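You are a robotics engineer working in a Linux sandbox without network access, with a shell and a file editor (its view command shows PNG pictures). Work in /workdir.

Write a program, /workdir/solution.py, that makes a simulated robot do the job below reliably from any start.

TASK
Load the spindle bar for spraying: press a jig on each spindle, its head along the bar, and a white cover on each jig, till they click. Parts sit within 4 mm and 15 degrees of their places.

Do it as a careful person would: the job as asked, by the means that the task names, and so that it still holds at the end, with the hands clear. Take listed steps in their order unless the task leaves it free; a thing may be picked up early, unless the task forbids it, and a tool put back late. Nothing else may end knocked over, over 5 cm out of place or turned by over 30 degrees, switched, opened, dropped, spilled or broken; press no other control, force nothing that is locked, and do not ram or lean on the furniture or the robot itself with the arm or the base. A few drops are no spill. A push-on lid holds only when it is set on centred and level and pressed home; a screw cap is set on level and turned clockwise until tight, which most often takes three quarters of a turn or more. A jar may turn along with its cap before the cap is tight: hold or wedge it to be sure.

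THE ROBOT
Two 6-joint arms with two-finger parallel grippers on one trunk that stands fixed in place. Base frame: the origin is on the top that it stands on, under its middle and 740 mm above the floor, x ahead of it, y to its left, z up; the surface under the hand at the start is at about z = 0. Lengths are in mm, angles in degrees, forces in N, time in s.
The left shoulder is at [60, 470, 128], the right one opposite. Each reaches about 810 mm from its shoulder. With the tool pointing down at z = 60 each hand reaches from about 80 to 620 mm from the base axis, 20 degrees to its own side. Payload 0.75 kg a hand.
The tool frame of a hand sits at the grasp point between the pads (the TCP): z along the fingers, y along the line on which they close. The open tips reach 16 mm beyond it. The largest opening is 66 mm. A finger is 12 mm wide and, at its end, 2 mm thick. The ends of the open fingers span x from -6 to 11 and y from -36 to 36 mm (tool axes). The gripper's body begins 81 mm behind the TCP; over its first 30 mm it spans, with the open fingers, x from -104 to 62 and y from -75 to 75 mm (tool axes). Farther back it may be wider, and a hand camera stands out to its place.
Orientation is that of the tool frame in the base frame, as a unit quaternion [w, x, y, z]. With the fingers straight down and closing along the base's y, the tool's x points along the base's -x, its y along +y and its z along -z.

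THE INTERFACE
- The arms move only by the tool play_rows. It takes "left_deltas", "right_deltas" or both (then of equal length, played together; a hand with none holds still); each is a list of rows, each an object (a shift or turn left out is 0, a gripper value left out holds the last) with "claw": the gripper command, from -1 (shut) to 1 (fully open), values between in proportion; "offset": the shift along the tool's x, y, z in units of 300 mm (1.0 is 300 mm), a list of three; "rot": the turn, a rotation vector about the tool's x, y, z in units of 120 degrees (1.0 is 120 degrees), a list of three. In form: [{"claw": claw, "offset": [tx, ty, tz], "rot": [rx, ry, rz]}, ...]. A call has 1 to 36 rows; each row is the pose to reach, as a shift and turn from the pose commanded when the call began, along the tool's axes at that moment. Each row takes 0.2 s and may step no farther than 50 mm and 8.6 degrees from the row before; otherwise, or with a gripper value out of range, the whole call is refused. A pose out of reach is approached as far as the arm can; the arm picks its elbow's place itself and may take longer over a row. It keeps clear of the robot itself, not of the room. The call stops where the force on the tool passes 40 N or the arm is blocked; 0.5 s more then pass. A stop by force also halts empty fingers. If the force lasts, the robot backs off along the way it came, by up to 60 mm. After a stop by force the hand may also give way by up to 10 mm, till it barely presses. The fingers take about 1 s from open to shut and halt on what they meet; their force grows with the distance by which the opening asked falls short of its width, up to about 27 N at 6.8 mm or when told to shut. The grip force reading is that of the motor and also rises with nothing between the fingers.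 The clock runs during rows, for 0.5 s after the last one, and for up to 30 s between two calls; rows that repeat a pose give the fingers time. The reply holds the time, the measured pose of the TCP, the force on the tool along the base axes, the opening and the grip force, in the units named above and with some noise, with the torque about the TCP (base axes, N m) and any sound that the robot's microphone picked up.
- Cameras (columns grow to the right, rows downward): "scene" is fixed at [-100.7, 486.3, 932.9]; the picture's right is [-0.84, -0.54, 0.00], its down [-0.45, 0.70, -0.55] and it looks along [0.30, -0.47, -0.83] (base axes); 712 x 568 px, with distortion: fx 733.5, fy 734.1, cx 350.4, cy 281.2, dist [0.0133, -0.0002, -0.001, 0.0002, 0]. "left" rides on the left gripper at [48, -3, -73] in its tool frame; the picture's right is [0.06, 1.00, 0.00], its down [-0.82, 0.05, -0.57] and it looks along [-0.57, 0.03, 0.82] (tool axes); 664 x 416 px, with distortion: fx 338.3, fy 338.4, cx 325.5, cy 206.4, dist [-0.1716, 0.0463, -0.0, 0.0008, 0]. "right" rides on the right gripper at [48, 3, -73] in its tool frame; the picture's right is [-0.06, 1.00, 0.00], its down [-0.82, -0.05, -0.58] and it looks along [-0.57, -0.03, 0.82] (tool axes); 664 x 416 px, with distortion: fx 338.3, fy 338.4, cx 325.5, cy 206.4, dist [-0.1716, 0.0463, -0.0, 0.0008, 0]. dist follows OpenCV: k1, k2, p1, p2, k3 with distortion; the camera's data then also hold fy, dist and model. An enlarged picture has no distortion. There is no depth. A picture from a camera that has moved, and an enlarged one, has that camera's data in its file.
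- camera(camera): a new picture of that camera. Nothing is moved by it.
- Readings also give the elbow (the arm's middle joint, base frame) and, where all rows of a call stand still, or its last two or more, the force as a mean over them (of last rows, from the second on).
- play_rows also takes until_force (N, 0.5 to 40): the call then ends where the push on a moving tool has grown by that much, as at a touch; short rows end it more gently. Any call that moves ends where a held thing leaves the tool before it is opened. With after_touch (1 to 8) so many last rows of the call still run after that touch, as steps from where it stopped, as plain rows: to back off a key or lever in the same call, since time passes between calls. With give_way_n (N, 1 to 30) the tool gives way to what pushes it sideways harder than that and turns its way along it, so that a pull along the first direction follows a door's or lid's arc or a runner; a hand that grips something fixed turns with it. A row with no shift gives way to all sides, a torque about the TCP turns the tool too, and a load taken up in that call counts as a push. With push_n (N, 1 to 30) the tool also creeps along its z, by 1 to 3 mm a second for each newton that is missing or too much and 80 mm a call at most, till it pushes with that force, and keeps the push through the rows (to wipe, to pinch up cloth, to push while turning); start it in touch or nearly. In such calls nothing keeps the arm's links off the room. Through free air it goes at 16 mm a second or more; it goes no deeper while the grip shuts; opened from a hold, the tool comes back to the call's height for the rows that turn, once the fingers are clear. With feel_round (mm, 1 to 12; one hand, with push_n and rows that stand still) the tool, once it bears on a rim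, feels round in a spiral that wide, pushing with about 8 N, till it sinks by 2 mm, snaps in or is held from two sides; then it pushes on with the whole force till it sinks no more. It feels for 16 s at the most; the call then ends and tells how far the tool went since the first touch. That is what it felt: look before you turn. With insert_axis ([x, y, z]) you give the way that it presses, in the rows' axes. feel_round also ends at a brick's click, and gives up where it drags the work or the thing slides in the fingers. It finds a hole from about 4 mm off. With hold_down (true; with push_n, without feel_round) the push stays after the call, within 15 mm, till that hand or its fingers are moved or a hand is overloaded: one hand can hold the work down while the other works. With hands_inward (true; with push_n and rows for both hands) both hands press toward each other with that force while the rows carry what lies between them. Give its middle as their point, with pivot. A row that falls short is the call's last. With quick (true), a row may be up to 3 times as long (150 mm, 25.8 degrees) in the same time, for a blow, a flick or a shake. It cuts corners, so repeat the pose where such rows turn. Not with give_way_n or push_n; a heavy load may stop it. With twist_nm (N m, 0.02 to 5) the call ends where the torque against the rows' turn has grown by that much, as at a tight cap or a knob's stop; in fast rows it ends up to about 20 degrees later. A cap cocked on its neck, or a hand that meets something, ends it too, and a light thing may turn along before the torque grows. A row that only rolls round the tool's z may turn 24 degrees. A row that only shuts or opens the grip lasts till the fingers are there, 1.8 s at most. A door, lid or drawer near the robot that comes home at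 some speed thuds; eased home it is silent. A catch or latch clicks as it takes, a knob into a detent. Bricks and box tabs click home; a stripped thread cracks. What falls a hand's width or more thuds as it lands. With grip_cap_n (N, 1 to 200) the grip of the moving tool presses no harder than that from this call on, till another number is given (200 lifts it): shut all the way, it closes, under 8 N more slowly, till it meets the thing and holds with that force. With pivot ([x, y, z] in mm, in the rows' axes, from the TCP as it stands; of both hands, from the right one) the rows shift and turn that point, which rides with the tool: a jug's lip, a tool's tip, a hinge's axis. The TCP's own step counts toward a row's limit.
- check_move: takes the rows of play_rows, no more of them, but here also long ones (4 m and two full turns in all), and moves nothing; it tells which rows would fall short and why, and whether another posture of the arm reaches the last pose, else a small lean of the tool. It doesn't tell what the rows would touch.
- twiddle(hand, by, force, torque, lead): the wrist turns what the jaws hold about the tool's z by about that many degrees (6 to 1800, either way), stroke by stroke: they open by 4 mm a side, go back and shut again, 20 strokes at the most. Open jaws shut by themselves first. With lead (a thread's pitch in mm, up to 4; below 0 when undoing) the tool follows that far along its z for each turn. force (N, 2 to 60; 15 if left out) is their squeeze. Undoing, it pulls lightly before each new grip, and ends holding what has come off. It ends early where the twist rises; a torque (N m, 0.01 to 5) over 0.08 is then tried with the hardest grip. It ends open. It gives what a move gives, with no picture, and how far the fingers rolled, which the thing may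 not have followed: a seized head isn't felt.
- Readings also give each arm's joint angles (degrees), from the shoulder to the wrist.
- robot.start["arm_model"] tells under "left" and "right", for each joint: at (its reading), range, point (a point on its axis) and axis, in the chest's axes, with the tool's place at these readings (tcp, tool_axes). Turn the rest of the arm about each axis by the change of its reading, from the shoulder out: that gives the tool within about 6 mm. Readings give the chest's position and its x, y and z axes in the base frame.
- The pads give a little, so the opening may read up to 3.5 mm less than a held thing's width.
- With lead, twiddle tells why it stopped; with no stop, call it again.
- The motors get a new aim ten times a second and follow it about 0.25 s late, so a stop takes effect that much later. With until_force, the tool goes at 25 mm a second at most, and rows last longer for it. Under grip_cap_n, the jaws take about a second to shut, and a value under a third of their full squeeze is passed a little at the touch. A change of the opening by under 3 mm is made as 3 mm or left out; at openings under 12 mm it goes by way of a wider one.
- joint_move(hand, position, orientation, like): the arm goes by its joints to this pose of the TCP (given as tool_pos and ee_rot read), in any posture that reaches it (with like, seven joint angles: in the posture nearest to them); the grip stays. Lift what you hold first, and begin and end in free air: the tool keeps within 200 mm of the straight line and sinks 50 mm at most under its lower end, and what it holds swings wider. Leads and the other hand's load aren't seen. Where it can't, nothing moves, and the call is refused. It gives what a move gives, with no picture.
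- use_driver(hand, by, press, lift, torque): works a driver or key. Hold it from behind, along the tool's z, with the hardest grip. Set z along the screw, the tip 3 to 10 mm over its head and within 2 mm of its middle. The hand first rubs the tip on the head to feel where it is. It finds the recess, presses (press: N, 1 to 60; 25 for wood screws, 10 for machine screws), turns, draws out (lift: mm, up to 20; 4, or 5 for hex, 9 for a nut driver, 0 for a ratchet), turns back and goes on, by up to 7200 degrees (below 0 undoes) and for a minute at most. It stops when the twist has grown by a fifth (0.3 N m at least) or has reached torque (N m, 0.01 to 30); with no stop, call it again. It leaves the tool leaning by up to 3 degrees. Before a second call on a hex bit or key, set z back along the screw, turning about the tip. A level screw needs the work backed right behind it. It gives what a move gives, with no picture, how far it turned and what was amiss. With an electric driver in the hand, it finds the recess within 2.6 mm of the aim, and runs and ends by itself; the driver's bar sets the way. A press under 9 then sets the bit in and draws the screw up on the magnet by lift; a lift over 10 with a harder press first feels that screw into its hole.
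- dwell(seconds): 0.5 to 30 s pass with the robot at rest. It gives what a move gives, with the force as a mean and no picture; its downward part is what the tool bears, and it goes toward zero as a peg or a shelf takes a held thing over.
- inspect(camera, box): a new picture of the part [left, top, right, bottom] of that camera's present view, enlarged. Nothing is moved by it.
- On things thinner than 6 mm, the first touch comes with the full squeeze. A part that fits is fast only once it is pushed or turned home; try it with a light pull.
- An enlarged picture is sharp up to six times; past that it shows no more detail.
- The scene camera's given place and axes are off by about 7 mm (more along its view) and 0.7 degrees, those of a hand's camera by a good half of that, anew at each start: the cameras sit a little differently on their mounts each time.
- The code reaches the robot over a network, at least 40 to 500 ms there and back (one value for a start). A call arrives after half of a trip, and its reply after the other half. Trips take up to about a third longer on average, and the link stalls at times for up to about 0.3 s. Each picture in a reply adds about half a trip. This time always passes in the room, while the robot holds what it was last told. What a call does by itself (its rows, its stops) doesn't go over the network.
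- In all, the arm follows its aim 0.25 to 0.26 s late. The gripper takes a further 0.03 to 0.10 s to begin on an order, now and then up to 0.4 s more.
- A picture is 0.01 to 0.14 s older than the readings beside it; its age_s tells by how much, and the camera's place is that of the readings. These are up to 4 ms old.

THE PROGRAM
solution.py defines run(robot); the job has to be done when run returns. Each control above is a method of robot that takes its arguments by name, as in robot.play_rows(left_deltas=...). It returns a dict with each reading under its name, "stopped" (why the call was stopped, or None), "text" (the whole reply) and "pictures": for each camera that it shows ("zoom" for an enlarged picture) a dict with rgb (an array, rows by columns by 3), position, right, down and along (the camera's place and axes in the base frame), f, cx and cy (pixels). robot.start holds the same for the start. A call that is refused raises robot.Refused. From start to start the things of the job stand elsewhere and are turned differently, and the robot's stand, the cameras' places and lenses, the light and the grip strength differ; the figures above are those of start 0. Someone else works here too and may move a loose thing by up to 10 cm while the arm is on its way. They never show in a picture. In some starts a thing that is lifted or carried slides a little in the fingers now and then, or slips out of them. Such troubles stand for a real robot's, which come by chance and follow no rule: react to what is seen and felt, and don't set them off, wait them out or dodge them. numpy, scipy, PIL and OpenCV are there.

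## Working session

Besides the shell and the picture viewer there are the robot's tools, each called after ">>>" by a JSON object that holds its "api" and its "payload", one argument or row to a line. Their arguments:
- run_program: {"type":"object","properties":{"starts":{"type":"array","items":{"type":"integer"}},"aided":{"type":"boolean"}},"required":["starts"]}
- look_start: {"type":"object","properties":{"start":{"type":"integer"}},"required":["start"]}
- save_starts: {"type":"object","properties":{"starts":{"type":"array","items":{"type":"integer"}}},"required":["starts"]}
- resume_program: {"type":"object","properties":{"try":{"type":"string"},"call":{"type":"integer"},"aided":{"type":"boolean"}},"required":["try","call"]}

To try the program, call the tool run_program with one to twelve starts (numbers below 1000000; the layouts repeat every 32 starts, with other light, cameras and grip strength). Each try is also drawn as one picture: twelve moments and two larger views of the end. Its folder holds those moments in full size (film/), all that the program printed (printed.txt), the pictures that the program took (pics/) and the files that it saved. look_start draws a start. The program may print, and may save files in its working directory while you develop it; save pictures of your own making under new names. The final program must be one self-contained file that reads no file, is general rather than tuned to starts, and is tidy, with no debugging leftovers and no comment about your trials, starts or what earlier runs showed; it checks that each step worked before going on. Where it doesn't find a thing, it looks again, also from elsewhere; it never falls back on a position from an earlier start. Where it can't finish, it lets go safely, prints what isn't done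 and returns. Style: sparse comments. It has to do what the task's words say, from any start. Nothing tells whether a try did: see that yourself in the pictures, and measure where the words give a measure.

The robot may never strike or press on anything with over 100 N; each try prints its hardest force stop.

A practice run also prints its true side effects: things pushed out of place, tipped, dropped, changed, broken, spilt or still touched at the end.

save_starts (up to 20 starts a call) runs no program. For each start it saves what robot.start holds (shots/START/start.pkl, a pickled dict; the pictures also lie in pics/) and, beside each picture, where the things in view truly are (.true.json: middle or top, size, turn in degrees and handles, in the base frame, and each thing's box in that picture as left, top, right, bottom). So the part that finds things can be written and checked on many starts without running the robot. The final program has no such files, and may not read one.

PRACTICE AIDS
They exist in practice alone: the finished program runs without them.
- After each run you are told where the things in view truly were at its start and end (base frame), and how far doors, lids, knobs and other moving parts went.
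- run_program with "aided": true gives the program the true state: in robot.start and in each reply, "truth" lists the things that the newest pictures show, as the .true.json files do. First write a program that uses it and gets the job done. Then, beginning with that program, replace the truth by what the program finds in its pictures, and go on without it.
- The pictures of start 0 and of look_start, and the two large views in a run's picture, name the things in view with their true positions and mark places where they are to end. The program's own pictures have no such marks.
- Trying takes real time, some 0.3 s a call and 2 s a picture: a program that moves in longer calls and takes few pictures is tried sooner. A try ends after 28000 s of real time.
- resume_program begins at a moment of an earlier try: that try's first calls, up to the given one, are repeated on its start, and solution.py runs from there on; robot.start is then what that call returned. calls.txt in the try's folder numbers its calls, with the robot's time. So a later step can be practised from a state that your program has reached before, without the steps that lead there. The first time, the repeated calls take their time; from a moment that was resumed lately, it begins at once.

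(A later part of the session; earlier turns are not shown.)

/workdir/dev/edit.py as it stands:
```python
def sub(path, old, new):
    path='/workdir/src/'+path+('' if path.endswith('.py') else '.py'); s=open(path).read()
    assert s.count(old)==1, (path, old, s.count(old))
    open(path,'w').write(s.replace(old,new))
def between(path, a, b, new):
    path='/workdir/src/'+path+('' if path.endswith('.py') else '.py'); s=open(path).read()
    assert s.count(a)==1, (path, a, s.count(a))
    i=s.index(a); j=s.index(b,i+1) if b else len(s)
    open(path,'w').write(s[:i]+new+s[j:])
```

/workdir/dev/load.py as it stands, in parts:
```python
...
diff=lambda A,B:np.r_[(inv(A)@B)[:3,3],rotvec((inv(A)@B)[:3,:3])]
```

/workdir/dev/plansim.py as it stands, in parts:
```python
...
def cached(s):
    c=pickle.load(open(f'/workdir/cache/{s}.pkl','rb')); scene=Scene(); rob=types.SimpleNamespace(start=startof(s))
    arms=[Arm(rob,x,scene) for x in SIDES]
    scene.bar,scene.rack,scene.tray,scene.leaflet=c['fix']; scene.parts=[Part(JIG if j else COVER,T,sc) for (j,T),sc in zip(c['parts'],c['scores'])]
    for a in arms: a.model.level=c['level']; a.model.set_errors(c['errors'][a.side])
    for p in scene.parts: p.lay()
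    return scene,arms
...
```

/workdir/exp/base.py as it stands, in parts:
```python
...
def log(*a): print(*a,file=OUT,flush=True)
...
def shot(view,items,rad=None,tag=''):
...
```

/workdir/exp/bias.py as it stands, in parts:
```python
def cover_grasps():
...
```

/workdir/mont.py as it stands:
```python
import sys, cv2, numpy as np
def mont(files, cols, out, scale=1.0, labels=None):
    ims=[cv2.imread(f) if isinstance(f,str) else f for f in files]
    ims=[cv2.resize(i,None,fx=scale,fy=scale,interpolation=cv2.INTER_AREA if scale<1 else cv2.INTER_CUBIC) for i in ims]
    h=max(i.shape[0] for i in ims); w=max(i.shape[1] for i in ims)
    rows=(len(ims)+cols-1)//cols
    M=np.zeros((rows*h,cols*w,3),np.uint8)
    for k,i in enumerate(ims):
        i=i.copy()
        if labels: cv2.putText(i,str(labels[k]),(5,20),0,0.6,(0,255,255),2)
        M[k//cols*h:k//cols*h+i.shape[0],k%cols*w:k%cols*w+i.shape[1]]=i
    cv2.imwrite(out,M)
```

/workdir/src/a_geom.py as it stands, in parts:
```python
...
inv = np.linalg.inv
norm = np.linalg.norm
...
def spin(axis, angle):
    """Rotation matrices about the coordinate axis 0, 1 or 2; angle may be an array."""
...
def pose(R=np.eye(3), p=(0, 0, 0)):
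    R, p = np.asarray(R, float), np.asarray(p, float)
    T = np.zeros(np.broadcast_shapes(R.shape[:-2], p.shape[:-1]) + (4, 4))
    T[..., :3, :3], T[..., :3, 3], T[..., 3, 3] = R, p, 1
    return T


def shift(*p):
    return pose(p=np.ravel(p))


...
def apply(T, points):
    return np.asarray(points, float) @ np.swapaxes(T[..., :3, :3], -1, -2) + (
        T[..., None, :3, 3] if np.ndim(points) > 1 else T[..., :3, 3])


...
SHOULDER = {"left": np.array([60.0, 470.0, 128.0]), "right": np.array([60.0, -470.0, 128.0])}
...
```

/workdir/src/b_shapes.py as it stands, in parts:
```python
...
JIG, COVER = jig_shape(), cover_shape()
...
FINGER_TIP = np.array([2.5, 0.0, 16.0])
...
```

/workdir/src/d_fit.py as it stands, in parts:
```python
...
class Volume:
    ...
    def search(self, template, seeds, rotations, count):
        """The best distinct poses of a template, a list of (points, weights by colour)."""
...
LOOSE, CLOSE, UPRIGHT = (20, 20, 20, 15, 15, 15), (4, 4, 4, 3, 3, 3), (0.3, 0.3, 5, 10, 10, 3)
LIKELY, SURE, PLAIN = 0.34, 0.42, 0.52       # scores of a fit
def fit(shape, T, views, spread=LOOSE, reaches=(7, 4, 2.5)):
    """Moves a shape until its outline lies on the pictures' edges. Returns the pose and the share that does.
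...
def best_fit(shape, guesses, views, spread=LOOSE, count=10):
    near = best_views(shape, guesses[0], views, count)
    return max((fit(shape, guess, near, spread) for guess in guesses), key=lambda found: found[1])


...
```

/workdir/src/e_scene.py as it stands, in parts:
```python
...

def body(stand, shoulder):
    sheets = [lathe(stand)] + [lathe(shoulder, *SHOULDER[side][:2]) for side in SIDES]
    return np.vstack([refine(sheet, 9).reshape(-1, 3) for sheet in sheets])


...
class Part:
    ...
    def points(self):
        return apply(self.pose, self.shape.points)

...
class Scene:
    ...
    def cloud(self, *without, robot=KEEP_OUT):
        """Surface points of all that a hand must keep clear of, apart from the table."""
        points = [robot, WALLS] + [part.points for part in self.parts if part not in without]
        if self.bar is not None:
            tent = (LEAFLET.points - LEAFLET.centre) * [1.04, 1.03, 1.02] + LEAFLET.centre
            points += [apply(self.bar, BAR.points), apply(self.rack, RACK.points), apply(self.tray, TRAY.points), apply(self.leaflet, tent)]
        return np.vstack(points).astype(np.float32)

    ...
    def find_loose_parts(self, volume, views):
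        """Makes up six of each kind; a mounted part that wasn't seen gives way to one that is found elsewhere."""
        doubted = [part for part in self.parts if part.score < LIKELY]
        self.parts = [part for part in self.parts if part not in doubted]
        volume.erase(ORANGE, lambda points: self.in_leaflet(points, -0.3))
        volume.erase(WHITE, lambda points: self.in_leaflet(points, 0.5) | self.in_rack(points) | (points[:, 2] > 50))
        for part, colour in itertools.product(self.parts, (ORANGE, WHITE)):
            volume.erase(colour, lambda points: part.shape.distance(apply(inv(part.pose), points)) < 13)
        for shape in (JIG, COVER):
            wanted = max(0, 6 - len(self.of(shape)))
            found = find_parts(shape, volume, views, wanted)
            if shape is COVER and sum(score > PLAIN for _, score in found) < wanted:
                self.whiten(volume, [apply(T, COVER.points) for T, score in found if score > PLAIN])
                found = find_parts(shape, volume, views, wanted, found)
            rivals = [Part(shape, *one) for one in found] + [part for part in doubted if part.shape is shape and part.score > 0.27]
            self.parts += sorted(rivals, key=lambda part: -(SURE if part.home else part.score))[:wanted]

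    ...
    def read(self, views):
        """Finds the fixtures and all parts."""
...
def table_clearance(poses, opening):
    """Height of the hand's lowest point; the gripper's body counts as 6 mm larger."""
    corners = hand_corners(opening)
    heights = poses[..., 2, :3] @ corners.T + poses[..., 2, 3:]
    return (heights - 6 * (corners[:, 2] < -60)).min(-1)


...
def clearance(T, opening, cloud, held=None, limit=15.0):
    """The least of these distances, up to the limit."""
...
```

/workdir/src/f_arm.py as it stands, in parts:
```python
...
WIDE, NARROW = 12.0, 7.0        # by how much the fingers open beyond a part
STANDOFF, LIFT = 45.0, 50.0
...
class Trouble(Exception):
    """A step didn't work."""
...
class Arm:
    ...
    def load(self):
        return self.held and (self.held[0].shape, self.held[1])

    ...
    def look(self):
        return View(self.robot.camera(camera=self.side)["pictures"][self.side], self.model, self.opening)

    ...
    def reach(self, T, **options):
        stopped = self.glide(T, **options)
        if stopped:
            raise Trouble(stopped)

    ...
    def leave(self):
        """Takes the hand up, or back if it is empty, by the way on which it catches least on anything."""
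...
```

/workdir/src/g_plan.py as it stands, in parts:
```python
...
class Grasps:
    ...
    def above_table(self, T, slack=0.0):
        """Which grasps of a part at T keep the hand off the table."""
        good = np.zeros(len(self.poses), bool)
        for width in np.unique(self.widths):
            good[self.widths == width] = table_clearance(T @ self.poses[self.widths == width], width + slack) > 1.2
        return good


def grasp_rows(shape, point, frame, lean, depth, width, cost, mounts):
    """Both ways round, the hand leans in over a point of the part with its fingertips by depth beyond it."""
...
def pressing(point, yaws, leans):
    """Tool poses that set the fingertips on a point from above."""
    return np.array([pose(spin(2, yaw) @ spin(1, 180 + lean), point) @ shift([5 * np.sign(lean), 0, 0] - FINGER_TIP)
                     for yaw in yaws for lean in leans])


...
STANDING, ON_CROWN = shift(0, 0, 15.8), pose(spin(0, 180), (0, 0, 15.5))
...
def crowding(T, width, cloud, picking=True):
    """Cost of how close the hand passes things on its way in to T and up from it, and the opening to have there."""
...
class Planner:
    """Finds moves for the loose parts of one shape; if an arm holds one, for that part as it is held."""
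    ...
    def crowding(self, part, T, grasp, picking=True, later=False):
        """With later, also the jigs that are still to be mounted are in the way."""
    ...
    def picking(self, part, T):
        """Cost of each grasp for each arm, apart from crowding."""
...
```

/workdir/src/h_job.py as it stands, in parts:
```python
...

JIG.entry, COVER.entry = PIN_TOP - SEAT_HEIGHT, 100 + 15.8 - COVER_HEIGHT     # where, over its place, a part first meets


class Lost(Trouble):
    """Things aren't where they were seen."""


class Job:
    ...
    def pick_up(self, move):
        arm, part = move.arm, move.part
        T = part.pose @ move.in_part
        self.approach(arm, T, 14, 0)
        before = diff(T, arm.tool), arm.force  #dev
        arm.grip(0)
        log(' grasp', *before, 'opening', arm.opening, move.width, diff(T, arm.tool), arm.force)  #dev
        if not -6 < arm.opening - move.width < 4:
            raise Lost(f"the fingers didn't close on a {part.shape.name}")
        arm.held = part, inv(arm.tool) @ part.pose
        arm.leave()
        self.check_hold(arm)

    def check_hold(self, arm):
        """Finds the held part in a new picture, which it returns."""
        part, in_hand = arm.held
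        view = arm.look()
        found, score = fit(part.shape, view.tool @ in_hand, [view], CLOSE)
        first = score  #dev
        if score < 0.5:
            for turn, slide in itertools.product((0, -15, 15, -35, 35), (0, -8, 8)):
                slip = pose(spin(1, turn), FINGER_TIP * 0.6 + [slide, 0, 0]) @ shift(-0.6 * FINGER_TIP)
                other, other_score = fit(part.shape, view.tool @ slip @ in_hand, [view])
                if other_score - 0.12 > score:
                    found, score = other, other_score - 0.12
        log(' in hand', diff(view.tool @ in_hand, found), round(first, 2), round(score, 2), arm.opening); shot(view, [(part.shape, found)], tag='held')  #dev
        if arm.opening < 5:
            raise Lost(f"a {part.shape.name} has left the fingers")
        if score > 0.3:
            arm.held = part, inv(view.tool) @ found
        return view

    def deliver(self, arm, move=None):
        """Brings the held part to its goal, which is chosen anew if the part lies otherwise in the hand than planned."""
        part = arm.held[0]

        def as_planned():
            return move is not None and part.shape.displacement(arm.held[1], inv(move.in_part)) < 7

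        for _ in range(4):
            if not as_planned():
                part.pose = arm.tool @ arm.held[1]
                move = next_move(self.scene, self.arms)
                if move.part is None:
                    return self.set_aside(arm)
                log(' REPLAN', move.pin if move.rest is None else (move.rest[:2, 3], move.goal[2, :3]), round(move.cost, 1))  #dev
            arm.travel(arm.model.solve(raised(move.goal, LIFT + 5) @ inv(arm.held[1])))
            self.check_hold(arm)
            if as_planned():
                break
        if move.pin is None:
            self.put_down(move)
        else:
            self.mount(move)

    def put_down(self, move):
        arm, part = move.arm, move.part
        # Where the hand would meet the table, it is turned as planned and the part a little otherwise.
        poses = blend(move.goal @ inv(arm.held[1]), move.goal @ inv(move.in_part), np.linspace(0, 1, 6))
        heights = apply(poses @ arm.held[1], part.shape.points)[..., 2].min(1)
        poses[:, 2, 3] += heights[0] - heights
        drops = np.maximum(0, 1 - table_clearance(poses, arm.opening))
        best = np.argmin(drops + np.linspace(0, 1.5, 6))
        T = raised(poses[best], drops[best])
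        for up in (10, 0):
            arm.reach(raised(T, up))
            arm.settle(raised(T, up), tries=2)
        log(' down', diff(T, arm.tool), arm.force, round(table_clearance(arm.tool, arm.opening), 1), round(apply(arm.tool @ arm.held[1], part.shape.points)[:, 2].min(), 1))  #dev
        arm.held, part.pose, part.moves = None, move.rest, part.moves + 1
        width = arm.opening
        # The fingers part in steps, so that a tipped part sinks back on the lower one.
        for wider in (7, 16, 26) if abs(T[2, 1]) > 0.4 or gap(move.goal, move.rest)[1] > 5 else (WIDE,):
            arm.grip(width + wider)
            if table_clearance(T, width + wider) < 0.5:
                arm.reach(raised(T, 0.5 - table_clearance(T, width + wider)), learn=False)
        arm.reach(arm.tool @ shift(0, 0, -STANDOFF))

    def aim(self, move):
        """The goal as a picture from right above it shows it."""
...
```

```bash
cd /workdir && python - <<'E'
import sys; sys.path.insert(0,'/workdir/dev')
from edit import *
between('g_plan','def cover_grasps():','def pressing(','''def cover_grasps():
    """Across the walls from the crown or the open side; and from the walls' edges to the crown, the deeper the better."""
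    edgewise = [(90, 1, 10.5, 28.8, 0), (70, -1.2, 3, 33.2, 2), (90, 1, 5, 29, 4), (90, -2, -5.2, 28.5, 14)]
    for x, lean in itertools.product((0, -12, 12, -26, 26), range(-60, 61, 15)):
        cost, ear = abs(x) / 8 + abs(lean) / 30, 2.6 * (abs(x) > 20)
        for depth, extra in ((9, 0), (4, 1)) if not ear else ():
            yield from grasp_rows(COVER, (x, 0, 2), spin(1, 180), lean, depth, 24.2, cost + extra, abs(lean) < 50)
            yield from grasp_rows(COVER, (x, 0, -4), np.eye(3), lean, depth, 24.2, cost + extra, False)
        for sign, (roll, z, depth, width, extra) in itertools.product((-1, 1), edgewise):
            if depth > 0 or not lean:
                frame = spin(0, sign * roll) @ spin(1, 180)
                yield from grasp_rows(COVER, (x, 0, z - ear / 2), frame, lean, depth, width + ear, cost + extra + 2 * bool(ear), False)


''')
between('g_plan','STANDING, ON_CROWN =','SPOTS =','''STANDING, ON_CROWN = shift(0, 0, 15.8), pose(spin(0, 180), (0, 0, 15.5))
LYING, ON_END = pose(spin(0, [-90, 90]), (0, 0, 12.1)), pose(spin(1, [-90, 90]), (0, 0, 36.1))
COVER.rests = np.array([[rest] * 2 for rest in (STANDING, *LYING, *ON_END, ON_CROWN)])
COVER.rest_costs = [0, 0, 0, 0, 0, 20]
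''')
E
cat > /tmp/g.py <<'E'
exec(open('/workdir/dev/load.py').read())
def gname(T): return f"tip{np.round(apply(T,FINGER_TIP),1)} a{np.round(T[:3,2],2)} x{np.round(T[:3,0],1)}"
g=COVER.grasps; print(len(g.poses))
for name,T in (('LIE',LYING[0]),('END',ON_END[0])):
    ok=g.above_table(T,NARROW)
    print(name,ok.sum())
    for k in np.flatnonzero(ok):
        if name=='LIE' and g.above_table(ON_END[0])[k] or name=='END' and g.mounts[k]: print('  ',gname(g.poses[k]),g.widths[k],round(g.costs[k],1),g.mounts[k],table_clearance(T@g.poses[k],g.widths[k]+NARROW).round(1))
E
python /tmp/g.py
```

```text
756
LIE 190
   tip[-4.3  7.5  1. ] a[-0.5   0.87 -0.  ] x[-0.9 -0.5  0. ] 28.8 1.0 False 1.6
   tip[ 0.   0.  -1.2] a[-0.5   0.81 -0.3 ] x[-0.9 -0.5  0.2] 33.2 3.0 False 1.7
   tip[-1.2  2.   1. ] a[-0.5   0.87 -0.  ] x[-0.9 -0.5  0. ] 29.0 5.0 False 7.1
   tip[-6.3  6.3  1. ] a[-0.71  0.71 -0.  ] x[0.7 0.7 0. ] 28.8 1.5 False 1.6
   tip[ 1.2 -1.2 -0.8] a[-0.71  0.66 -0.24] x[ 0.7  0.7 -0.2] 33.2 3.5 False 1.7
   tip[-0.8  0.8  1. ] a[-0.71  0.71 -0.  ] x[-0.7 -0.7  0. ] 29.0 5.5 False 5.7
   tip[-0.8  0.8  1. ] a[-0.71  0.71 -0.  ] x[0.7 0.7 0. ] 29.0 5.5 False 7.1
   tip[-16.3   7.5   1. ] a[-0.5   0.87 -0.  ] x[-0.9 -0.5  0. ] 28.8 2.5 False 1.6
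   tip[-12.    0.   -1.2] a[-0.5   0.81 -0.3 ] x[-0.9 -0.5  0.2] 33.2 4.5 False 1.7
   tip[-13.2   2.    1. ] a[-0.5   0.87 -0.  ] x[-0.9 -0.5  0. ] 29.0 6.5 False 7.1
   tip[-18.3   6.3   1. ] a[-0.71  0.71 -0.  ] x[0.7 0.7 0. ] 28.8 3.0 False 1.6
   tip[-10.8  -1.2  -0.8] a[-0.71  0.66 -0.24] x[ 0.7  0.7 -0.2] 33.2 5.0 False 1.7
   tip[-12.8   0.8   1. ] a[-0.71  0.71 -0.  ] x[-0.7 -0.7  0. ] 29.0 7.0 False 5.7
   tip[-12.8   0.8   1. ] a[-0.71  0.71 -0.  ] x[0.7 0.7 0. ] 29.0 7.0 False 7.1
   tip[9.6 8.9 1. ] a[-0.26  0.97 -0.  ] x[-1.  -0.3  0. ] 28.8 2.0 False 1.6
   tip[11.6  1.4 -1.7] a[-0.26  0.91 -0.33] x[-1.  -0.2  0.1] 33.2 4.0 False 1.7
   tip[11.1  3.4  1. ] a[-0.26  0.97 -0.  ] x[-1.  -0.3  0. ] 29.0 6.0 False 7.1
   tip[7.7 7.5 1. ] a[-0.5   0.87 -0.  ] x[-0.9 -0.5  0. ] 28.8 2.5 False 1.6
   tip[12.   0.  -1.2] a[-0.5   0.81 -0.3 ] x[-0.9 -0.5  0.2] 33.2 4.5 False 1.7
   tip[12.   0.  -1.2] a[-0.5   0.81 -0.3 ] x[ 0.9  0.5 -0.2] 33.2 4.5 False 1.7
   tip[10.8  2.   1. ] a[-0.5   0.87 -0.  ] x[-0.9 -0.5  0. ] 29.0 6.5 False 7.1
   tip[5.7 6.3 1. ] a[-0.71  0.71 -0.  ] x[0.7 0.7 0. ] 28.8 3.0 False 1.6
   tip[13.2 -1.2 -0.8] a[-0.71  0.66 -0.24] x[ 0.7  0.7 -0.2] 33.2 5.0 False 1.7
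   tip[11.2  0.8  1. ] a[-0.71  0.71 -0.  ] x[-0.7 -0.7  0. ] 29.0 7.0 False 5.7
   tip[11.2  0.8  1. ] a[-0.71  0.71 -0.  ] x[0.7 0.7 0. ] 29.0 7.0 False 7.1
   tip[-24.8  -1.2  -2.1] a[-0.71  0.66 -0.24] x[ 0.7  0.7 -0.2] 35.800000000000004 8.8 False 1.3
   tip[-26.8   0.8  -0.3] a[-0.71  0.71 -0.  ] x[-0.7 -0.7  0. ] 31.6 10.8 False 5.7
   tip[-26.8   0.8  -0.3] a[-0.71  0.71 -0.  ] x[0.7 0.7 0. ] 31.6 10.8 False 7.1
   tip[23.6  8.9 -0.3] a[-0.26  0.97 -0.  ] x[-1.  -0.3  0. ] 31.400000000000002 5.8 False 1.6
   tip[25.6  1.4 -3. ] a[-0.26  0.91 -0.33] x[-1.  -0.2  0.1] 35.800000000000004 7.8 False 1.3
   tip[25.1  3.4 -0.3] a[-0.26  0.97 -0.  ] x[-1.  -0.3  0. ] 31.6 9.8 False 7.1
   tip[21.7  7.5 -0.3] a[-0.5   0.87 -0.  ] x[-0.9 -0.5  0. ] 31.400000000000002 6.2 False 1.6
   tip[21.7  7.5 -0.3] a[-0.5   0.87 -0.  ] x[0.9 0.5 0. ] 31.400000000000002 6.2 False 1.6
   tip[26.   0.  -2.5] a[-0.5   0.81 -0.3 ] x[-0.9 -0.5  0.2] 35.800000000000004 8.2 False 1.3
   tip[26.   0.  -2.5] a[-0.5   0.81 -0.3 ] x[ 0.9  0.5 -0.2] 35.800000000000004 8.2 False 1.3
   tip[24.8  2.  -0.3] a[-0.5   0.87 -0.  ] x[-0.9 -0.5  0. ] 31.6 10.2 False 7.1
   tip[24.8  2.  -0.3] a[-0.5   0.87 -0.  ] x[0.9 0.5 0. ] 31.6 10.2 False 7.1
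   tip[19.7  6.3 -0.3] a[-0.71  0.71 -0.  ] x[0.7 0.7 0. ] 31.400000000000002 6.8 False 1.6
   tip[27.2 -1.2 -2.1] a[-0.71  0.66 -0.24] x[ 0.7  0.7 -0.2] 35.800000000000004 8.8 False 1.3
   tip[25.2  0.8 -0.3] a[-0.71  0.71 -0.  ] x[-0.7 -0.7  0. ] 31.6 10.8 False 5.7
   tip[25.2  0.8 -0.3] a[-0.71  0.71 -0.  ] x[0.7 0.7 0. ] 31.6 10.8 False 7.1
END 222
   tip[-3.5  0.  -4. ] a[-0.5   0.   -0.87] x[-0.9  0.   0.5] 24.2 1.0 True 15.9
   tip[-0.6  0.   1. ] a[-0.5   0.   -0.87] x[-0.9  0.   0.5] 24.2 2.0 True 18.8
   tip[-4.8  0.  -2.8] a[-0.71  0.   -0.71] x[-0.7  0.   0.7] 24.2 1.5 True 27.1
   tip[-4.8  0.  -2.8] a[-0.71  0.   -0.71] x[ 0.7  0.  -0.7] 24.2 1.5 True 25.7
   tip[0.2 0.  2.2] a[-0.71  0.   -0.71] x[-0.7  0.   0.7] 24.2 2.5 True 32.1
   tip[0.2 0.  2.2] a[-0.71  0.   -0.71] x[ 0.7  0.  -0.7] 24.2 2.5 True 30.7
   tip[-15.5   0.   -4. ] a[-0.5   0.   -0.87] x[-0.9  0.   0.5] 24.2 2.5 True 3.9
   tip[-12.6   0.    1. ] a[-0.5   0.   -0.87] x[-0.9  0.   0.5] 24.2 3.5 True 6.8
   tip[-16.8   0.   -2.8] a[-0.71  0.   -0.71] x[-0.7  0.   0.7] 24.2 3.0 True 15.1
   tip[-16.8   0.   -2.8] a[-0.71  0.   -0.71] x[ 0.7  0.  -0.7] 24.2 3.0 True 13.7
   tip[-11.8   0.    2.2] a[-0.71  0.   -0.71] x[-0.7  0.   0.7] 24.2 4.0 True 20.1
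   tip[-11.8   0.    2.2] a[-0.71  0.   -0.71] x[ 0.7  0.  -0.7] 24.2 4.0 True 18.7
   tip[10.   0.  -5.4] a[-0.26  0.   -0.97] x[-1.   0.   0.3] 24.2 2.0 True 2.7
   tip[11.3  0.  -0.4] a[-0.26  0.   -0.97] x[-1.   0.   0.3] 24.2 3.0 True 4.0
   tip[ 8.5  0.  -4. ] a[-0.5   0.   -0.87] x[-0.9  0.   0.5] 24.2 2.5 True 27.9
   tip[11.4  0.   1. ] a[-0.5   0.   -0.87] x[-0.9  0.   0.5] 24.2 3.5 True 30.8
   tip[11.4  0.   1. ] a[-0.5   0.   -0.87] x[ 0.9  0.  -0.5] 24.2 3.5 True 1.3
   tip[ 7.2  0.  -2.8] a[-0.71  0.   -0.71] x[-0.7  0.   0.7] 24.2 3.0 True 39.1
   tip[ 7.2  0.  -2.8] a[-0.71  0.   -0.71] x[ 0.7  0.  -0.7] 24.2 3.0 True 37.7
   tip[12.2  0.   2.2] a[-0.71  0.   -0.71] x[-0.7  0.   0.7] 24.2 4.0 True 44.1
   tip[12.2  0.   2.2] a[-0.71  0.   -0.71] x[ 0.7  0.  -0.7] 24.2 4.0 True 42.7
```

```bash
cd /workdir && python - <<'E'
import re,glob,numpy as np
rows=[]
for f in sorted(glob.glob('runs/01[89]*/log.txt')+glob.glob('runs/020*/log.txt')):
    kind=None
    for l in open(f):
        if 'MOVE' in l: kind='jig' if ' jig ' in l else 'cover'
        m=re.search(r'in hand \[(.*?)\] ([\d.]+) ([\d.]+) ([\d.]+)',l)
        if m: rows.append((f[5:-8],kind,np.array(m[1].split(),float),float(m[2]),float(m[3]),float(m[4])))
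for kind in ('jig','cover'):
    s=np.array([r[3] for r in rows if r[1]==kind]); print(kind,len(s),np.histogram(s,[0,.2,.3,.35,.4,.45,.5,.6,.7,.8,1])[0])
for r in rows:
    if r[3]<0.45: print(*r)
E
```

```text
jig 325 [  1   0   2   0   0   1   2  20  85 214]
cover 496 [  0   0   0   2   1   0   6  44 141 302]
019_start1 cover [ 10.5  -0.8 -14.1  -1.   29.9  -0.9] 0.36 0.41 23.4
020_start37 jig [ 2.2  3.1 -0.7 20.  -5.5 -9. ] 0.34 0.43 10.5
020_start37 jig [-2.6 19.1 11.  39.  -2.5 -4. ] 0.17 0.29 10.5
020_start37 jig [-3.  19.3 11.2 42.2  5.3 -2.4] 0.34 0.45 10.5
020_start37 cover [ -1.    5.8  -5.5  -6.6  -6.1 -25.7] 0.37 0.6 23.7
020_start52 cover [-11.1  -0.6   7.1   0.1 -14.9  -0.3] 0.43 0.56 23.4
```

```bash
cd /workdir && python - <<'E'
import sys; sys.path.insert(0,'/workdir/dev')
from edit import *
between('h_job','    def check_hold(self, arm):','    def deliver(','''    def check_hold(self, arm):
        """Finds the held part in a new picture, which it returns."""
        part, in_hand = arm.held
        view = arm.look()
        if arm.opening < 5:
            raise Lost(f"a {part.shape.name} has left the fingers")
        found, score = fit(part.shape, view.tool @ in_hand, [view], CLOSE)
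        first = score  #dev
        if score < PLAIN:
            other, other_score = best_fit(part.shape, view.tool @ SLIPS @ in_hand, [view])
            if other_score > score + 0.12:
                found, score = other, other_score
        log(' in hand', diff(view.tool @ in_hand, found), round(first, 2), round(score, 2), arm.opening); shot(view, [(part.shape, found)], tag='held')  #dev
        if score > LIKELY:
            arm.held = part, inv(view.tool) @ found
        if score < SURE:
            raise Trouble(f"it isn't clear how a {part.shape.name} lies in the fingers")
        return view

''')
sub('h_job','''# where, over its place, a part first meets
''','''# where, over its place, a part first meets
# Ways in which a part may turn and slide between the pads.
SLIPS = np.array([pose(spin(1, turn) @ spin(0, roll), (slide, 0, 10)) @ shift(0, 0, -10)
                  for turn, roll in [(0, 0), (0, -15), (0, 15)] + [(sign * turn, 0) for turn in range(15, 91, 15) for sign in (-1, 1)]
                  for slide in (0, -8, 8)])
''')
sub('h_job','''        arm.reach(arm.tool @ shift(0, 0, -STANDOFF))

    def aim''','''        arm.leave()

    def aim''')
sub('e_scene','(points[:, 2] > 50))','(points[:, 2] > 75))')
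E
grep -n "def best_fit" -A4 src/d_fit.py; (OMP_NUM_THREADS=1 python dev/plansim.py q $(seq 0 15) > /tmp/p0.txt 2>&1 & OMP_NUM_THREADS=1 python dev/plansim.py q $(seq 16 31) > /tmp/p1.txt 2>&1; wait); cat /tmp/p0.txt /tmp/p1.txt
```

```text
251:def best_fit(shape, guesses, views, spread=LOOSE, count=10):
252-    near = best_views(shape, guesses[0], views, count)
253-    return max((fit(shape, guess, near, spread) for guess in guesses), key=lambda found: found[1])
254-
255-
Still running in the background as job /tmp/bash_jobs.1000/ce53b69e2467 (pid 7138).
```

```bash
cat /tmp/p0.txt /tmp/p1.txt
```

```text
0 18 J0:2 J4:1 J2:1 J1:2 J5:6 Cs:12 Js:11 J3:1 C1:2 C0:5 Cs:8 C2:2 Cs:9 C3:2 Cs:9 C5:2 Cs:11 C4:2 35s
1 17 J0:2 J4:1 J5:5 Js:8 J1:1 Cs:22(6) J3:9 J2:1 C1:3 C0:5 C3:6 Cs:9 C2:2 Cs:9 C5:2 Cs:9 C4:2 43s
2 18 J5:3 J2:3 J3:5 J1:6 Js:7 J4:1 Js:9 J0:2 C0:5 C1:5 Cs:9 C2:2 Cs:9 C3:2 Cs:9 C5:2 Cs:10 C4:2 47s
3 19 J1:2 J3:3 J5:3 J2:3 J4:6 Js:16 J0:1 Cs:10 C1:3 Cs:10 C2:2 Cs:10 C3:2 Cs:10 C4:2 Cs:10 C0:2 Cs:22 C5:2 41s
4 20 J1:1 J3:3 J2:5 Js:13 J4:2 J5:14 Js:11 J0:1 Cs:10 C3:2 Cs:10 C1:2 Cs:11 C0:2 Cs:11 C5:2 Cs:11 C2:2 Cs:12 C4:3 56s
5 22 J4:4 J5:3 Cs:16 J3:5 Cs:59(21) Js:9 J2:2 Js:13 J1:5 Js:8 J0:1 C4:2 Cs:9 C5:2 Cs:10 C0:2 Cs:11 C3:3 Cs:14 C2:2 Cs:15 C1:3 56s
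6 17 J3:4 J4:4 J2:3 J1:4 J5:5 J0:7 C0:5 Cs:8 C3:2 Cs:9 C4:2 Cs:9 C5:2 Cs:9 C2:2 Cs:9 C1:2 34s
7 20 J1:2 J4:4 J5:3 Js:11 J0:1 Cs:11 Cs:13 J2:8 Cs:22 Js:7 J3:1 C5:2 C0:3 C1:3 Cs:10 C2:2 Cs:10 C4:2 Cs:13 C3:2 32s
8 19 J0:2 J3:1 J2:2 J1:5 Js:8 J4:1 J5:1 Cs:9 C1:2 Cs:9 C0:2 Cs:9 C5:2 Cs:9 C3:2 Cs:10 C2:2 Cs:12 C4:2 30s
9 19 J3:4 J5:5 J1:5 J2:5 J4:10 Cs:14 Js:22 J0:1 C1:3 C0:6 Cs:8 C3:2 Cs:9 C5:2 Cs:10 C2:2 Cs:33 Cs:13 C4:2 37s
10 18 J2:3 J5:3 J1:4 J4:7 J3:6 J0:9 Cs:9 C1:2 Cs:10 C2:2 Cs:10 C0:2 Cs:10 C5:2 Cs:10 C4:3 Cs:12 C3:2 52s
11 18 J5:2 J3:3 J4:3 Js:22(13) J1:1 J0:5 J2:5 C0:6 Cs:10 C4:2 Cs:10 C5:3 Cs:12 C1:3 Cs:16 C2:2 Cs:19 C3:2 43s
12 17 J3:4 J2:3 J4:3 J5:3 Cs:17 J0:2 Js:8 J1:1 C0:3 C1:5 C4:5 Cs:9 C3:2 Cs:9 C2:2 Cs:10 C5:2 37s
13 18 J0:1 J4:1 J2:1 J1:4 J5:5 Js:18 Cs:21(7) J3:1 C1:2 C0:5 Cs:9 C3:2 Cs:9 C2:2 Cs:9 C4:2 Cs:10 C5:2 57s
14 22 J5:3 J1:3 Js:9 J3:2 Js:9 J2:3 Cs:11 Js:13 J0:3 Cs:26 Js:16 J4:1 C5:2 C1:2 Cs:9 C3:2 Cs:9 C2:2!in Cs:10 C0:2 Cs:12 C4:3 48s
15 19 J0:2 J1:2 J5:1 Cs:11 Cs:21(7) J3:2 J2:2 Js:10 J4:1 C3:2 C5:2 Cs:9 C1:2 Cs:9 C4:2 Cs:9 C0:2 Cs:14 C2:2 38s
16 21 J3:4 J2:4 J4:4 Js:7 J0:1 Js:10 J5:1 Cs:44(7) Js:11 J1:2 C0:5 Cs:9 C1:2 Cs:10 C2:2 Cs:10 C5:3 Cs:11 C4:3 Cs:15 C3:4 57s
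17 19 J4:3 J0:5 Js:8 J3:1 J5:2 Cs:20(7) J2:1 J1:5 C3:2 Cs:9 C1:2 Cs:9 C0:2 Cs:9 C2:2 Cs:9 C4:2 Cs:10 C5:2 54s
18 19 J0:1 J4:1 J3:1 J5:1 Cs:44(7) J1:2 J2:4 Cs:9 C3:2 Cs:8 C4:2 Cs:9 C1:2 Cs:9 C0:2 Cs:9 C5:2 Cs:17 C2:2 32s
19 20 J0:1 J5:2 J2:2 J1:3 J3:7 Cs:33 Js:6 J4:1 Cs:10 C4:2 Cs:10 C5:2 Cs:11 C3:2 Cs:11 C1:3 Cs:11 C2:2 Cs:12 C0:2 55s
20 19 J0:1 J5:3 Cs:39(20) J2:5 Js:8 J1:1 Js:10 J4:1 J3:1 C0:3 C1:6 Cs:8 C4:2 Cs:9 C2:2 Cs:10 C3:2 Cs:11 C5:2!aside 57s
21 8 J0:1 J3:3 J4:7 Js:10 J5:3 Js:23(7) J2:1 STUCK[('J', [112, 321, 9]), ('C', [129, -25, 12]), ('C', [364, -315, 12]), ('C', [71, 186, 12]), ('C', [151, 62, 12]), ('C', [80, -251, 12]), ('C', [230, -130, 19])] 27s
22 18 J4:1 J0:3 Cs:10 J3:6 J5:17(12) Cs:21 J1:1 J2:1 C5:2 C3:2 Cs:9 C0:2 Cs:10 C4:2 Cs:9 C2:2 Cs:23(6) C1:2 47s
23 20 J4:4 J5:3 Js:11 Js:20(12) J2:2 J3:2 Cs:22(11) J1:3 Js:8 J0:1 C1:3 C0:6 Cs:8 C2:2 Cs:9 C3:2 Cs:10 C4:2 Cs:12 C5:2 45s
24 19 J0:1 J3:2 J2:3 J4:7 Js:8 J5:1 Js:11 J1:2 C0:6 Cs:9 C2:2 Cs:9 C4:2 Cs:9 C1:2 Cs:10 C3:2 Cs:12 C5:2 35s
25 19 J3:4 J4:4 J2:11 J5:4 Cs:25(10) Js:18 J0:1 Js:12 J1:1 C3:2 C0:5 Cs:9 C1:2 Cs:10 C2:2 Cs:8 C4:2 Cs:16 C5:2 41s
26 19 J5:2 J3:5 J4:3 Cs:20(7) J1:6 Js:8 J2:2 J0:10(6) C5:2 Cs:9 C1:2 Cs:9 C3:2 Cs:9 C0:2 Cs:9 C2:2 Cs:12 C4:2 34s
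27 17 J0:2 J4:2 J5:2 J2:3 J3:1 Cs:23(10) J1:4 C1:3!in C0:6 Cs:9 C3:2 Cs:9 C2:2 Cs:9 C4:2 Cs:13 C5:2 38s
28 19 J1:2 J0:2 J5:1 J2:2 Js:18 J4:1 Js:10 J3:1 C0:5 Cs:8 C4:2 Cs:9 C5:2 Cs:9 C1:2 Cs:9 C3:2 Cs:10 C2:2 44s
29 15 J1:1 J0:1 J3:1 J4:1 J5:1 J2:2 C0:5 C1:5 C2:6 Cs:10 C3:2 Cs:10 C5:2 Cs:10 C4:2 26s
30 17 J0:3 J5:1 J2:2 J1:2 J3:4 J4:5 C0:6 Cs:8 C1:2 Cs:9 C3:2 Cs:9 C2:2 Cs:9 C5:2 Cs:18 C4:2 37s
31 19 J0:2 J4:3 J3:7 J5:8 Js:12 Cs:16(6) J1:1 J2:2 C1:3 C0:8 Cs:9 C2:2 Cs:10 C4:2 Cs:10 C3:2 Cs:33 Cs:12 C5:2 67s
```

```bash
cd /workdir && cat > /tmp/s21.py <<'E'
import sys; sys.argv=['x']
src=open('/workdir/dev/plansim.py').read().split("if __name__")[0]; exec(src)
scene,arms=cached(21)
part=min(scene.parts,key=lambda p:norm(p.centre-[112,321,9])); print(part.pose.round(2), part.points.min(0),part.points.max(0))
for name,K in (('keep',KEEP_OUT),('body',BODY)):
    P=Planner(scene,arms,JIG); P.clouds[part]=scene.cloud(part,robot=K)
    costs=P.picking(part,part.pose); print(name,np.isfinite(costs).sum(1))
    res=[]
    for a,g in zip(*np.nonzero(np.isfinite(costs))):
        T=part.pose@P.grasps.poses[g]
        res.append((costs[a,g]+P.crowding(part,part.pose,g),costs[a,g],a,gname(P.grasps.poses[g]),T[:3,2].round(1),round(clearance(T,20,KEEP_OUT.astype(np.float32),limit=40.),1),round(clearance(T,20,scene.cloud(part,robot=np.zeros((0,3))),limit=40.),1)))
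    for r in sorted(res,key=lambda r:r[:2])[:8]: print(r)
E
python /tmp/s21.py; ls shots/21/pics
```

```text
[[  0.41   0.05  -0.91 157.56]
 [ -0.91   0.02  -0.41 341.82]
 [ -0.     1.     0.05   6.4 ]
 [  0.     0.     0.     1.  ]] [ 54.79 272.32   0.67] [159.84 346.68  20.91]
keep [36  0]
(np.float64(inf), np.float64(1.1640629745069202), np.int64(0), 'tip[ 0 -1 25] a[ 0.  -0.7 -0.7] x[ 0.   0.7 -0.7]', array([ 0.6,  0.3, -0.8]), -13.2, 39.6)
(np.float64(inf), np.float64(1.2576076351770489), np.int64(0), 'tip[ 0 -2 27] a[ 0.  -0.9  0.5] x[ 0.  -0.5 -0.9]', array([-0.5, -0.2, -0.8]), -8.3, 30.7)
(np.float64(inf), np.float64(1.5573230512973808), np.int64(0), 'tip[ 0 -2 25] a[ 0.  -0.8 -0.6] x[ 0.   0.6 -0.8]', array([ 0.5,  0.2, -0.8]), -14.3, 40.0)
(np.float64(inf), np.float64(1.66713137107168), np.int64(0), 'tip[ 0 -3 27] a[ 0.  -1.   0.3] x[ 0.  -0.3 -1. ]', array([-0.3, -0.1, -1. ]), -10.8, 40.0)
(np.float64(inf), np.float64(1.9845241075047695), np.int64(0), 'tip[ 0 -2 33] a[ 0.  -0.9  0.5] x[ 0.  -0.5 -0.9]', array([-0.5, -0.2, -0.8]), -9.5, 31.1)
(np.float64(inf), np.float64(2.0780682559585495), np.int64(0), 'tip[ 0 -1 18] a[ 0.  -0.7 -0.7] x[ 0.   0.7 -0.7]', array([ 0.6,  0.3, -0.8]), -17.2, 40.0)
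(np.float64(inf), np.float64(2.1846580547120222), np.int64(0), 'tip[ 0 -2 20] a[ 0.  -0.9  0.5] x[ 0.  -0.5 -0.9]', array([-0.5, -0.2, -0.8]), -6.0, 30.4)
(np.float64(inf), np.float64(2.231979016622774), np.int64(0), 'tip[ 0 -2 31] a[ 0.  -0.8 -0.6] x[ 0.   0.6 -0.8]', array([ 0.5,  0.2, -0.8]), -12.5, 40.0)
body [36  0]
(np.float64(1.1640629745069202), np.float64(1.1640629745069202), np.int64(0), 'tip[ 0 -1 25] a[ 0.  -0.7 -0.7] x[ 0.   0.7 -0.7]', array([ 0.6,  0.3, -0.8]), -13.2, 39.6)
(np.float64(1.2576076351770489), np.float64(1.2576076351770489), np.int64(0), 'tip[ 0 -2 27] a[ 0.  -0.9  0.5] x[ 0.  -0.5 -0.9]', array([-0.5, -0.2, -0.8]), -8.3, 30.7)
(np.float64(1.66713137107168), np.float64(1.66713137107168), np.int64(0), 'tip[ 0 -3 27] a[ 0.  -1.   0.3] x[ 0.  -0.3 -1. ]', array([-0.3, -0.1, -1. ]), -10.8, 40.0)
(np.float64(1.8638438767121481), np.float64(1.5573230512973808), np.int64(0), 'tip[ 0 -2 25] a[ 0.  -0.8 -0.6] x[ 0.   0.6 -0.8]', array([ 0.5,  0.2, -0.8]), -14.3, 40.0)
(np.float64(1.9845241075047695), np.float64(1.9845241075047695), np.int64(0), 'tip[ 0 -2 33] a[ 0.  -0.9  0.5] x[ 0.  -0.5 -0.9]', array([-0.5, -0.2, -0.8]), -9.5, 31.1)
(np.float64(2.1846580547120222), np.float64(2.1846580547120222), np.int64(0), 'tip[ 0 -2 20] a[ 0.  -0.9  0.5] x[ 0.  -0.5 -0.9]', array([-0.5, -0.2, -0.8]), -6.0, 30.4)
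(np.float64(2.231979016622774), np.float64(2.231979016622774), np.int64(0), 'tip[ 0 -2 31] a[ 0.  -0.8 -0.6] x[ 0.   0.6 -0.8]', array([ 0.5,  0.2, -0.8]), -12.5, 40.0)
(np.float64(2.3206296758447977), np.float64(2.0780682559585495), np.int64(0), 'tip[ 0 -1 18] a[ 0.  -0.7 -0.7] x[ 0.   0.7 -0.7]', array([ 0.6,  0.3, -0.8]), -17.2, 40.0)
000_left.json
000_left.png
000_left.true.json
000_right.json
000_right.png
000_right.true.json
000_scene.json
000_scene.png
000_scene.true.json
```

```bash
cd /workdir && cat > /tmp/sc.py <<'E'
exec(open('/workdir/dev/load.py').read())
D=pickle.load(open('/workdir/runs/023_start3/self.pkl','rb'))
import re,collections
print(collections.Counter(re.sub(r'[\d.]+','#',d[4].replace('\n',' '))[:200] for d in D).most_common(8))
rows=[]
for side,T,q,cl,text in D:
    hit="robot's body" in text or 'meet' in text
    other=('short' in text or 'REFUSED' in text) and not hit
    sh=norm(T[:2,3]-SHOULDER[side][:2])<norm(T[:2,3])
    rows.append((side,T,cl,hit,other,sh,text))
for sh in (True,False):
    R=[r for r in rows if r[5]==sh and not r[4]]
    print('shoulder' if sh else 'stand',len(R),sum(r[3] for r in R))
    for name,K in (('body',BODY),('keep',KEEP_OUT)):
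        c=np.array([clearance(r[1],66,K.astype(np.float32),limit=70.) for r in R]); h=np.array([r[3] for r in R])
        b=[-50,-15,-10,-5,0,5,10,15,20,30,40,50,71]
        print(name,np.histogram(c[h],b)[0],np.histogram(c[~h],b)[0])
for r in rows:
    if r[3] and r[5]: print(r[0],(apply(r[1],FINGER_TIP)-SHOULDER[r[0]]*[1,1,0]).round(),r[1][:3,2].round(1),round(r[2]),re.sub(r'\s+',' ',r[6])[:230]); 
E
python /tmp/sc.py | cut -c1-330 | head -50
```

```text
[('every row is in reach', 501), ('left hand would fall short: row #, # (row #: joint # at its end (# is at the shoulder); short by # mm and # degrees; another posture of the arm reaches the last pose)', 39), ('right hand would fall short: row #, # (row #: joint # at its end (# is at the shoulder); short by # mm and # degrees; a
shoulder 292 54
body [ 0  0  0  0  4  9  9  7 19  5  1  0] [  0   0   0   0   3   3   8   6  28  39  51 100]
keep [ 1  5 20 18  9  1  0  0  0  0  0  0] [ 0  1  2 14 20 12 23 25 45 51 33 12]
stand 269 6
body [0 0 0 1 1 3 1 0 0 0 0 0] [ 0  0  0  3 24 25 26 20 38 41 30 56]
keep [0 0 1 1 3 1 0 0 0 0 0 0] [ 0  0  0 25 23 32 19 16 45 34 31 38]
left [ 125. -113.    5.] [-0.2 -0.3 -0.9] 10 left hand would fall short: row 5 (row 5: the arm would meet the robot's body; short by 26.0 mm and 5.0 degrees; no clear posture reaches the last pose from here; it does with the tool turned by [-10.0, 27.0, -8.0] degrees about t
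left [  69. -151.    5.] [-0.  -0.1 -1. ] 9 left hand would fall short: row 5 (row 5: the arm would meet the robot's body; short by 23.0 mm and 4.0 degrees; no clear posture reaches the last pose from here; it does with the tool turned by [12.0, 9.0, -1.0] degrees about the
left [163. -10.  20.] [ 0.1 -0.7 -0.7] 15 left hand would fall short: row 5 (row 5: the arm would meet the robot's body; short by 30.0 mm and 6.0 degrees; no clear posture reaches the last pose from here; it does with the tool turned by [-14.0, 17.0, -20.0] degrees about 
left [ -57. -143.   20.] [-0.  0. -1.] 24 left hand would fall short: row 5 (row 5: the arm would meet the robot's body; short by 13.0 mm and 2.0 degrees; no clear posture reaches the last pose from here; it does with the tool turned by [13.0, 8.0, 0.0] degrees about the 
left [145. 134.   5.] [ 0.4 -0.2 -0.9] 28 left hand would fall short: row 5 (row 5: the arm would meet the robot's body; short by 11.0 mm and 2.0 degrees; no clear posture reaches the last pose from here; it does with the tool turned by [-12.0, -8.0, -4.0] degrees about t
left [ 162. -101.    5.] [ 0.3  0.2 -0.9] 18 left hand would fall short: row 5 (row 5: the arm would meet the robot's body; short by 5.0 mm and 1.0 degrees; no clear posture reaches the last pose from here; it does with the tool turned by [-6.0, 14.0, 0.0] degrees about the 
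left [130. 107.  60.] [ 0.6 -0.3 -0.7] 9 left hand would fall short: row 5 (row 5: the arm would meet the robot's body; short by 13.0 mm and 3.0 degrees; no clear posture reaches the last pose from here; it does with the tool turned by [-11.0, -5.0, -9.0] degrees about t
left [179. -22.  20.] [ 0.4  0.6 -0.7] 25 left hand would fall short: row 5 (row 5: the arm would meet the robot's body; short by 17.0 mm and 3.0 degrees; no clear posture reaches the last pose from here; it does with the tool turned by [-6.0, 12.0, 7.0] degrees about the
left [ 137. -114.   20.] [-0.2 -0.4 -0.9] 21 left hand would fall short: row 5 (row 5: the arm would meet the robot's body; short by 5.0 mm and 1.0 degrees; no clear posture reaches the last pose from here; it does with the tool turned by [6.0, 12.0, -7.0] degrees about the 
left [-39. 214.  60.] [-0.7  0.3 -0.7] 8 left hand would fall short: row 5 (row 5: the arm would meet the robot's body; short by 10.0 mm and 2.0 degrees; no clear posture reaches the last pose from here; it does with the tool turned by [-6.0, -14.0, 0.0] degrees about th
left [-10. 123.  60.] [-0.5 -0.4 -0.8] 31 left hand would fall short: row 5 (row 5: the arm would meet the robot's body; short by 10.0 mm and 2.0 degrees; no clear posture reaches the last pose from here; it does with the tool turned by [-25.0, 12.0, 12.0] degrees about t
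left [123.  43.  20.] [-0.2 -0.3 -0.9] 5 left hand would fall short: row 5 (row 5: the arm would meet the robot's body; short by 41.0 mm and 8.0 degrees; no clear posture reaches the last pose from here)
left [140.  43.  20.] [-0.1  0.  -1. ] 4 left hand would fall short: row 5 (row 5: the arm would meet the robot's body; short by 33.0 mm and 6.0 degrees; no clear posture reaches the last pose from here)
left [   1. -123.   20.] [-0.3  0.5 -0.8] 13 left hand would fall short: row 5 (row 5: the arm would meet the robot's body; short by 10.0 mm and 2.0 degrees; no clear posture reaches the last pose from here; it does with the tool turned by [17.0, 24.0, 7.0] degrees about the
left [131. 119.   5.] [-0.1  0.2 -1. ] 33 left hand would fall short: row 5 (row 5: the arm would meet the robot's body; short by 8.0 mm and 1.0 degrees; no clear posture reaches the last pose from here; it does with the tool turned by [1.0, 15.0, 2.0] degrees about the b
left [146.  63.  20.] [-0.1 -0.  -1. ] 14 left hand would fall short: row 5 (row 5: the arm would meet the robot's body; short by 24.0 mm and 4.0 degrees; no clear posture reaches the last pose from here; it does with the tool turned by [-12.0, 27.0, 1.0] degrees about th
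left [159.  36.  60.] [ 0.3 -0.5 -0.8] 11 left hand would fall short: row 5 (row 5: the arm would meet the robot's body; short by 8.0 mm and 2.0 degrees; no clear posture reaches the last pose from here; it does with the tool turned by [4.0, 13.0, -6.0] degrees about the 
left [  71. -160.    5.] [ 0.1 -0.  -1. ] 13 left hand would fall short: row 5 (row 5: the arm would meet the robot's body; short by 8.0 mm and 1.0 degrees; no clear posture reaches the last pose from here; it does with the tool turned by [13.0, 7.0, 2.0] degrees about the b
left [150.  59.   5.] [ 0.2 -0.2 -1. ] 3 left hand would fall short: row 5 (row 5: the arm would meet the robot's body; short by 34.0 mm and 6.0 degrees; no clear posture reaches the last pose from here; it does with the tool turned by [-12.0, 26.0, -9.0] degrees about t
left [  44. -133.   60.] [-0.3 -0.1 -0.9] 3 left hand would fall short: row 5 (row 5: the arm would meet the robot's body; short by 14.0 mm and 3.0 degrees; no clear posture reaches the last pose from here)
left [165.  34.  20.] [-0.  -0.2 -1. ] 27 left hand would fall short: row 5 (row 5: the arm would meet the robot's body; short by 8.0 mm and 1.0 degrees; no clear posture reaches the last pose from here; it does with the tool turned by [-14.0, 5.0, -1.0] degrees about the
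left [ 82. 132.   5.] [ 0.  -0.1 -1. ] 3 left hand would fall short: row 5 (row 5: the arm would meet the robot's body; short by 30.0 mm and 5.0 degrees; no clear posture reaches the last pose from here; it does with the tool turned by [-15.0, 2.0, -1.0] degrees about th
left [ 66. 118.  20.] [ 0.  -0.7 -0.7] 16 left hand would fall short: row 5 (row 5: the arm would meet the robot's body; short by 3.0 mm and 1.0 degrees; no clear posture reaches the last pose from here; it does with the tool turned by [-13.0, -6.0, 5.0] degrees about the
left [ -26. -127.   20.] [-0.3  0.4 -0.8] 9 left hand would fall short: row 5 (row 5: the arm would meet the robot's body; short by 24.0 mm and 5.0 degrees; no clear posture reaches the last pose from here)
left [ -38. -141.    5.] [ 0.   0.1 -1. ] 19 left hand would fall short: row 5 (row 5: the arm would meet the robot's body; short by 22.0 mm and 4.0 degrees; no clear posture reaches the last pose from here; it does with the tool turned by [14.0, 6.0, 1.0] degrees about the 
left [137. -98.   5.] [ 0.1 -0.  -1. ] 15 left hand would fall short: row 5 (row 5: the arm would meet the robot's body; short by 36.0 mm and 6.0 degrees; no clear posture reaches the last pose from here; it does with the tool turned by [0.0, 30.0, -1.0] degrees about the
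right [126. -20.  20.] [-0.4 -0.6 -0.7] 10 right hand would fall short: row 5 (row 5: the arm would meet the robot's body; short by 21.0 mm and 4.0 degrees; no clear posture reaches the last pose from here)
right [ 84. 130.  20.] [-0.  -0.1 -1. ] 28 right hand would fall short: row 5 (row 5: the arm would meet the robot's body; short by 9.0 mm and 2.0 degrees; no clear posture reaches the last pose from here; it does with the tool turned by [-14.0, -4.0, 1.0] degrees about th
right [ -39. -114.   20.] [-0.7  0.4 -0.6] 6 right hand would fall short: row 5 (row 5: the arm would meet the robot's body; short by 42.0 mm and 9.0 degrees; no clear posture reaches the last pose from here)
right [128.  75.  20.] [-0.4 -0.1 -0.9] 24 right hand would fall short: row 5 (row 5: the arm would meet the robot's body; short by 4.0 mm and 1.0 degrees; no clear posture reaches the last pose from here; it does with the tool turned by [-25.0, 12.0, 11.0] degrees about t
right [104. -71.  20.] [-0.2  0.7 -0.7] 9 right hand would fall short: row 5 (row 5: the arm would meet the robot's body; short by 28.0 mm and 6.0 degrees; no clear posture reaches the last pose from here)
right [143. -27.  20.] [-0.1 -0.2 -1. ] 6 right hand would fall short: row 5 (row 5: the arm would meet the robot's body; short by 31.0 mm and 6.0 degrees; no clear posture reaches the last pose from here)
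right [ 88. -96.  60.] [-0.8 -0.1 -0.6] 39 right hand would fall short: row 5 (row 5: the arm would meet the robot's body; short by 10.0 mm and 2.0 degrees; no clear posture reaches the last pose from here; it does with the tool turned by [2.0, 14.0, -4.0] degrees about th
right [  -6. -123.   60.] [-0.6  0.4 -0.8] 28 right hand would fall short: row 5 (row 5: the arm would meet the robot's body; short by 28.0 mm and 6.0 degrees; no clear posture reaches the last pose from here)
right [120.  48.  60.] [-0.2 -0.5 -0.8] 37 right hand would fall short: row 5 (row 5: the arm would meet the robot's body; short by 11.0 mm and 2.0 degrees; no clear posture reaches the last pose from here; it does with the tool turned by [-13.0, 7.0, -1.0] degrees about t
right [194. -88.  20.] [ 0.6  0.3 -0.8] 26 right hand would fall short: row 5 (row 5: the arm would meet the robot's body; short by 17.0 mm and 3.0 degrees; no clear posture reaches the last pose from here; it does with the tool turned by [5.0, 11.0, 8.0] degrees about the
right [-14. 142.  20.] [ 0.1 -0.2 -1. ] 14 right hand would fall short: row 5 (row 5: the arm would meet the robot's body; short by 23.0 mm and 4.0 degrees; no clear posture reaches the last pose from here)
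right [ -28. -201.   20.] [ 0.5 -0.3 -0.8] 33 right hand would fall short: row 5 (row 5: the arm would meet the robot's body; short by 11.0 mm and 2.0 degrees; no clear posture reaches the last pose from here; it does with the tool turned by [12.0, 7.0, 5.0] degrees about the
right [ 73. 116.  60.] [-0.4  0.  -0.9] 23 right hand would fall short: row 5 (row 5: the arm would meet the robot's body; short by 21.0 mm and 4.0 degrees; no clear posture reaches the last pose from here)
right [124.  77.  60.] [-0.5 -0.1 -0.9] 52 right hand would fall short: row 5 (row 5: the arm would meet the robot's body; short by 4.0 mm and 1.0 degrees; no clear posture reaches the last pose from here; it does with the tool turned by [-4.0, 15.0, 0.0] degrees about the
right [149.  34.  20.] [-0.1 -0.2 -1. ] 19 right hand would fall short: row 5 (row 5: the arm would meet the robot's body; short by 20.0 mm and 4.0 degrees; no clear posture reaches the last pose from here; it does with the tool turned by [-5.0, 14.0, -3.0] degrees about t
right [131.  24.  60.] [-0.  -0.7 -0.7] 25 right hand would fall short: row 5 (row 5: the arm would meet the robot's body; short by 27.0 mm and 6.0 degrees; no clear posture reaches the last pose from here)
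right [172. -23.  20.] [-0.  0. -1.] 28 right hand would fall short: row 5 (row 5: the arm would meet the robot's body; short by 7.0 mm and 1.0 degrees; no clear posture reaches the last pose from here; it does with the tool turned by [-14.0, 5.0, 0.0] degrees about the
```

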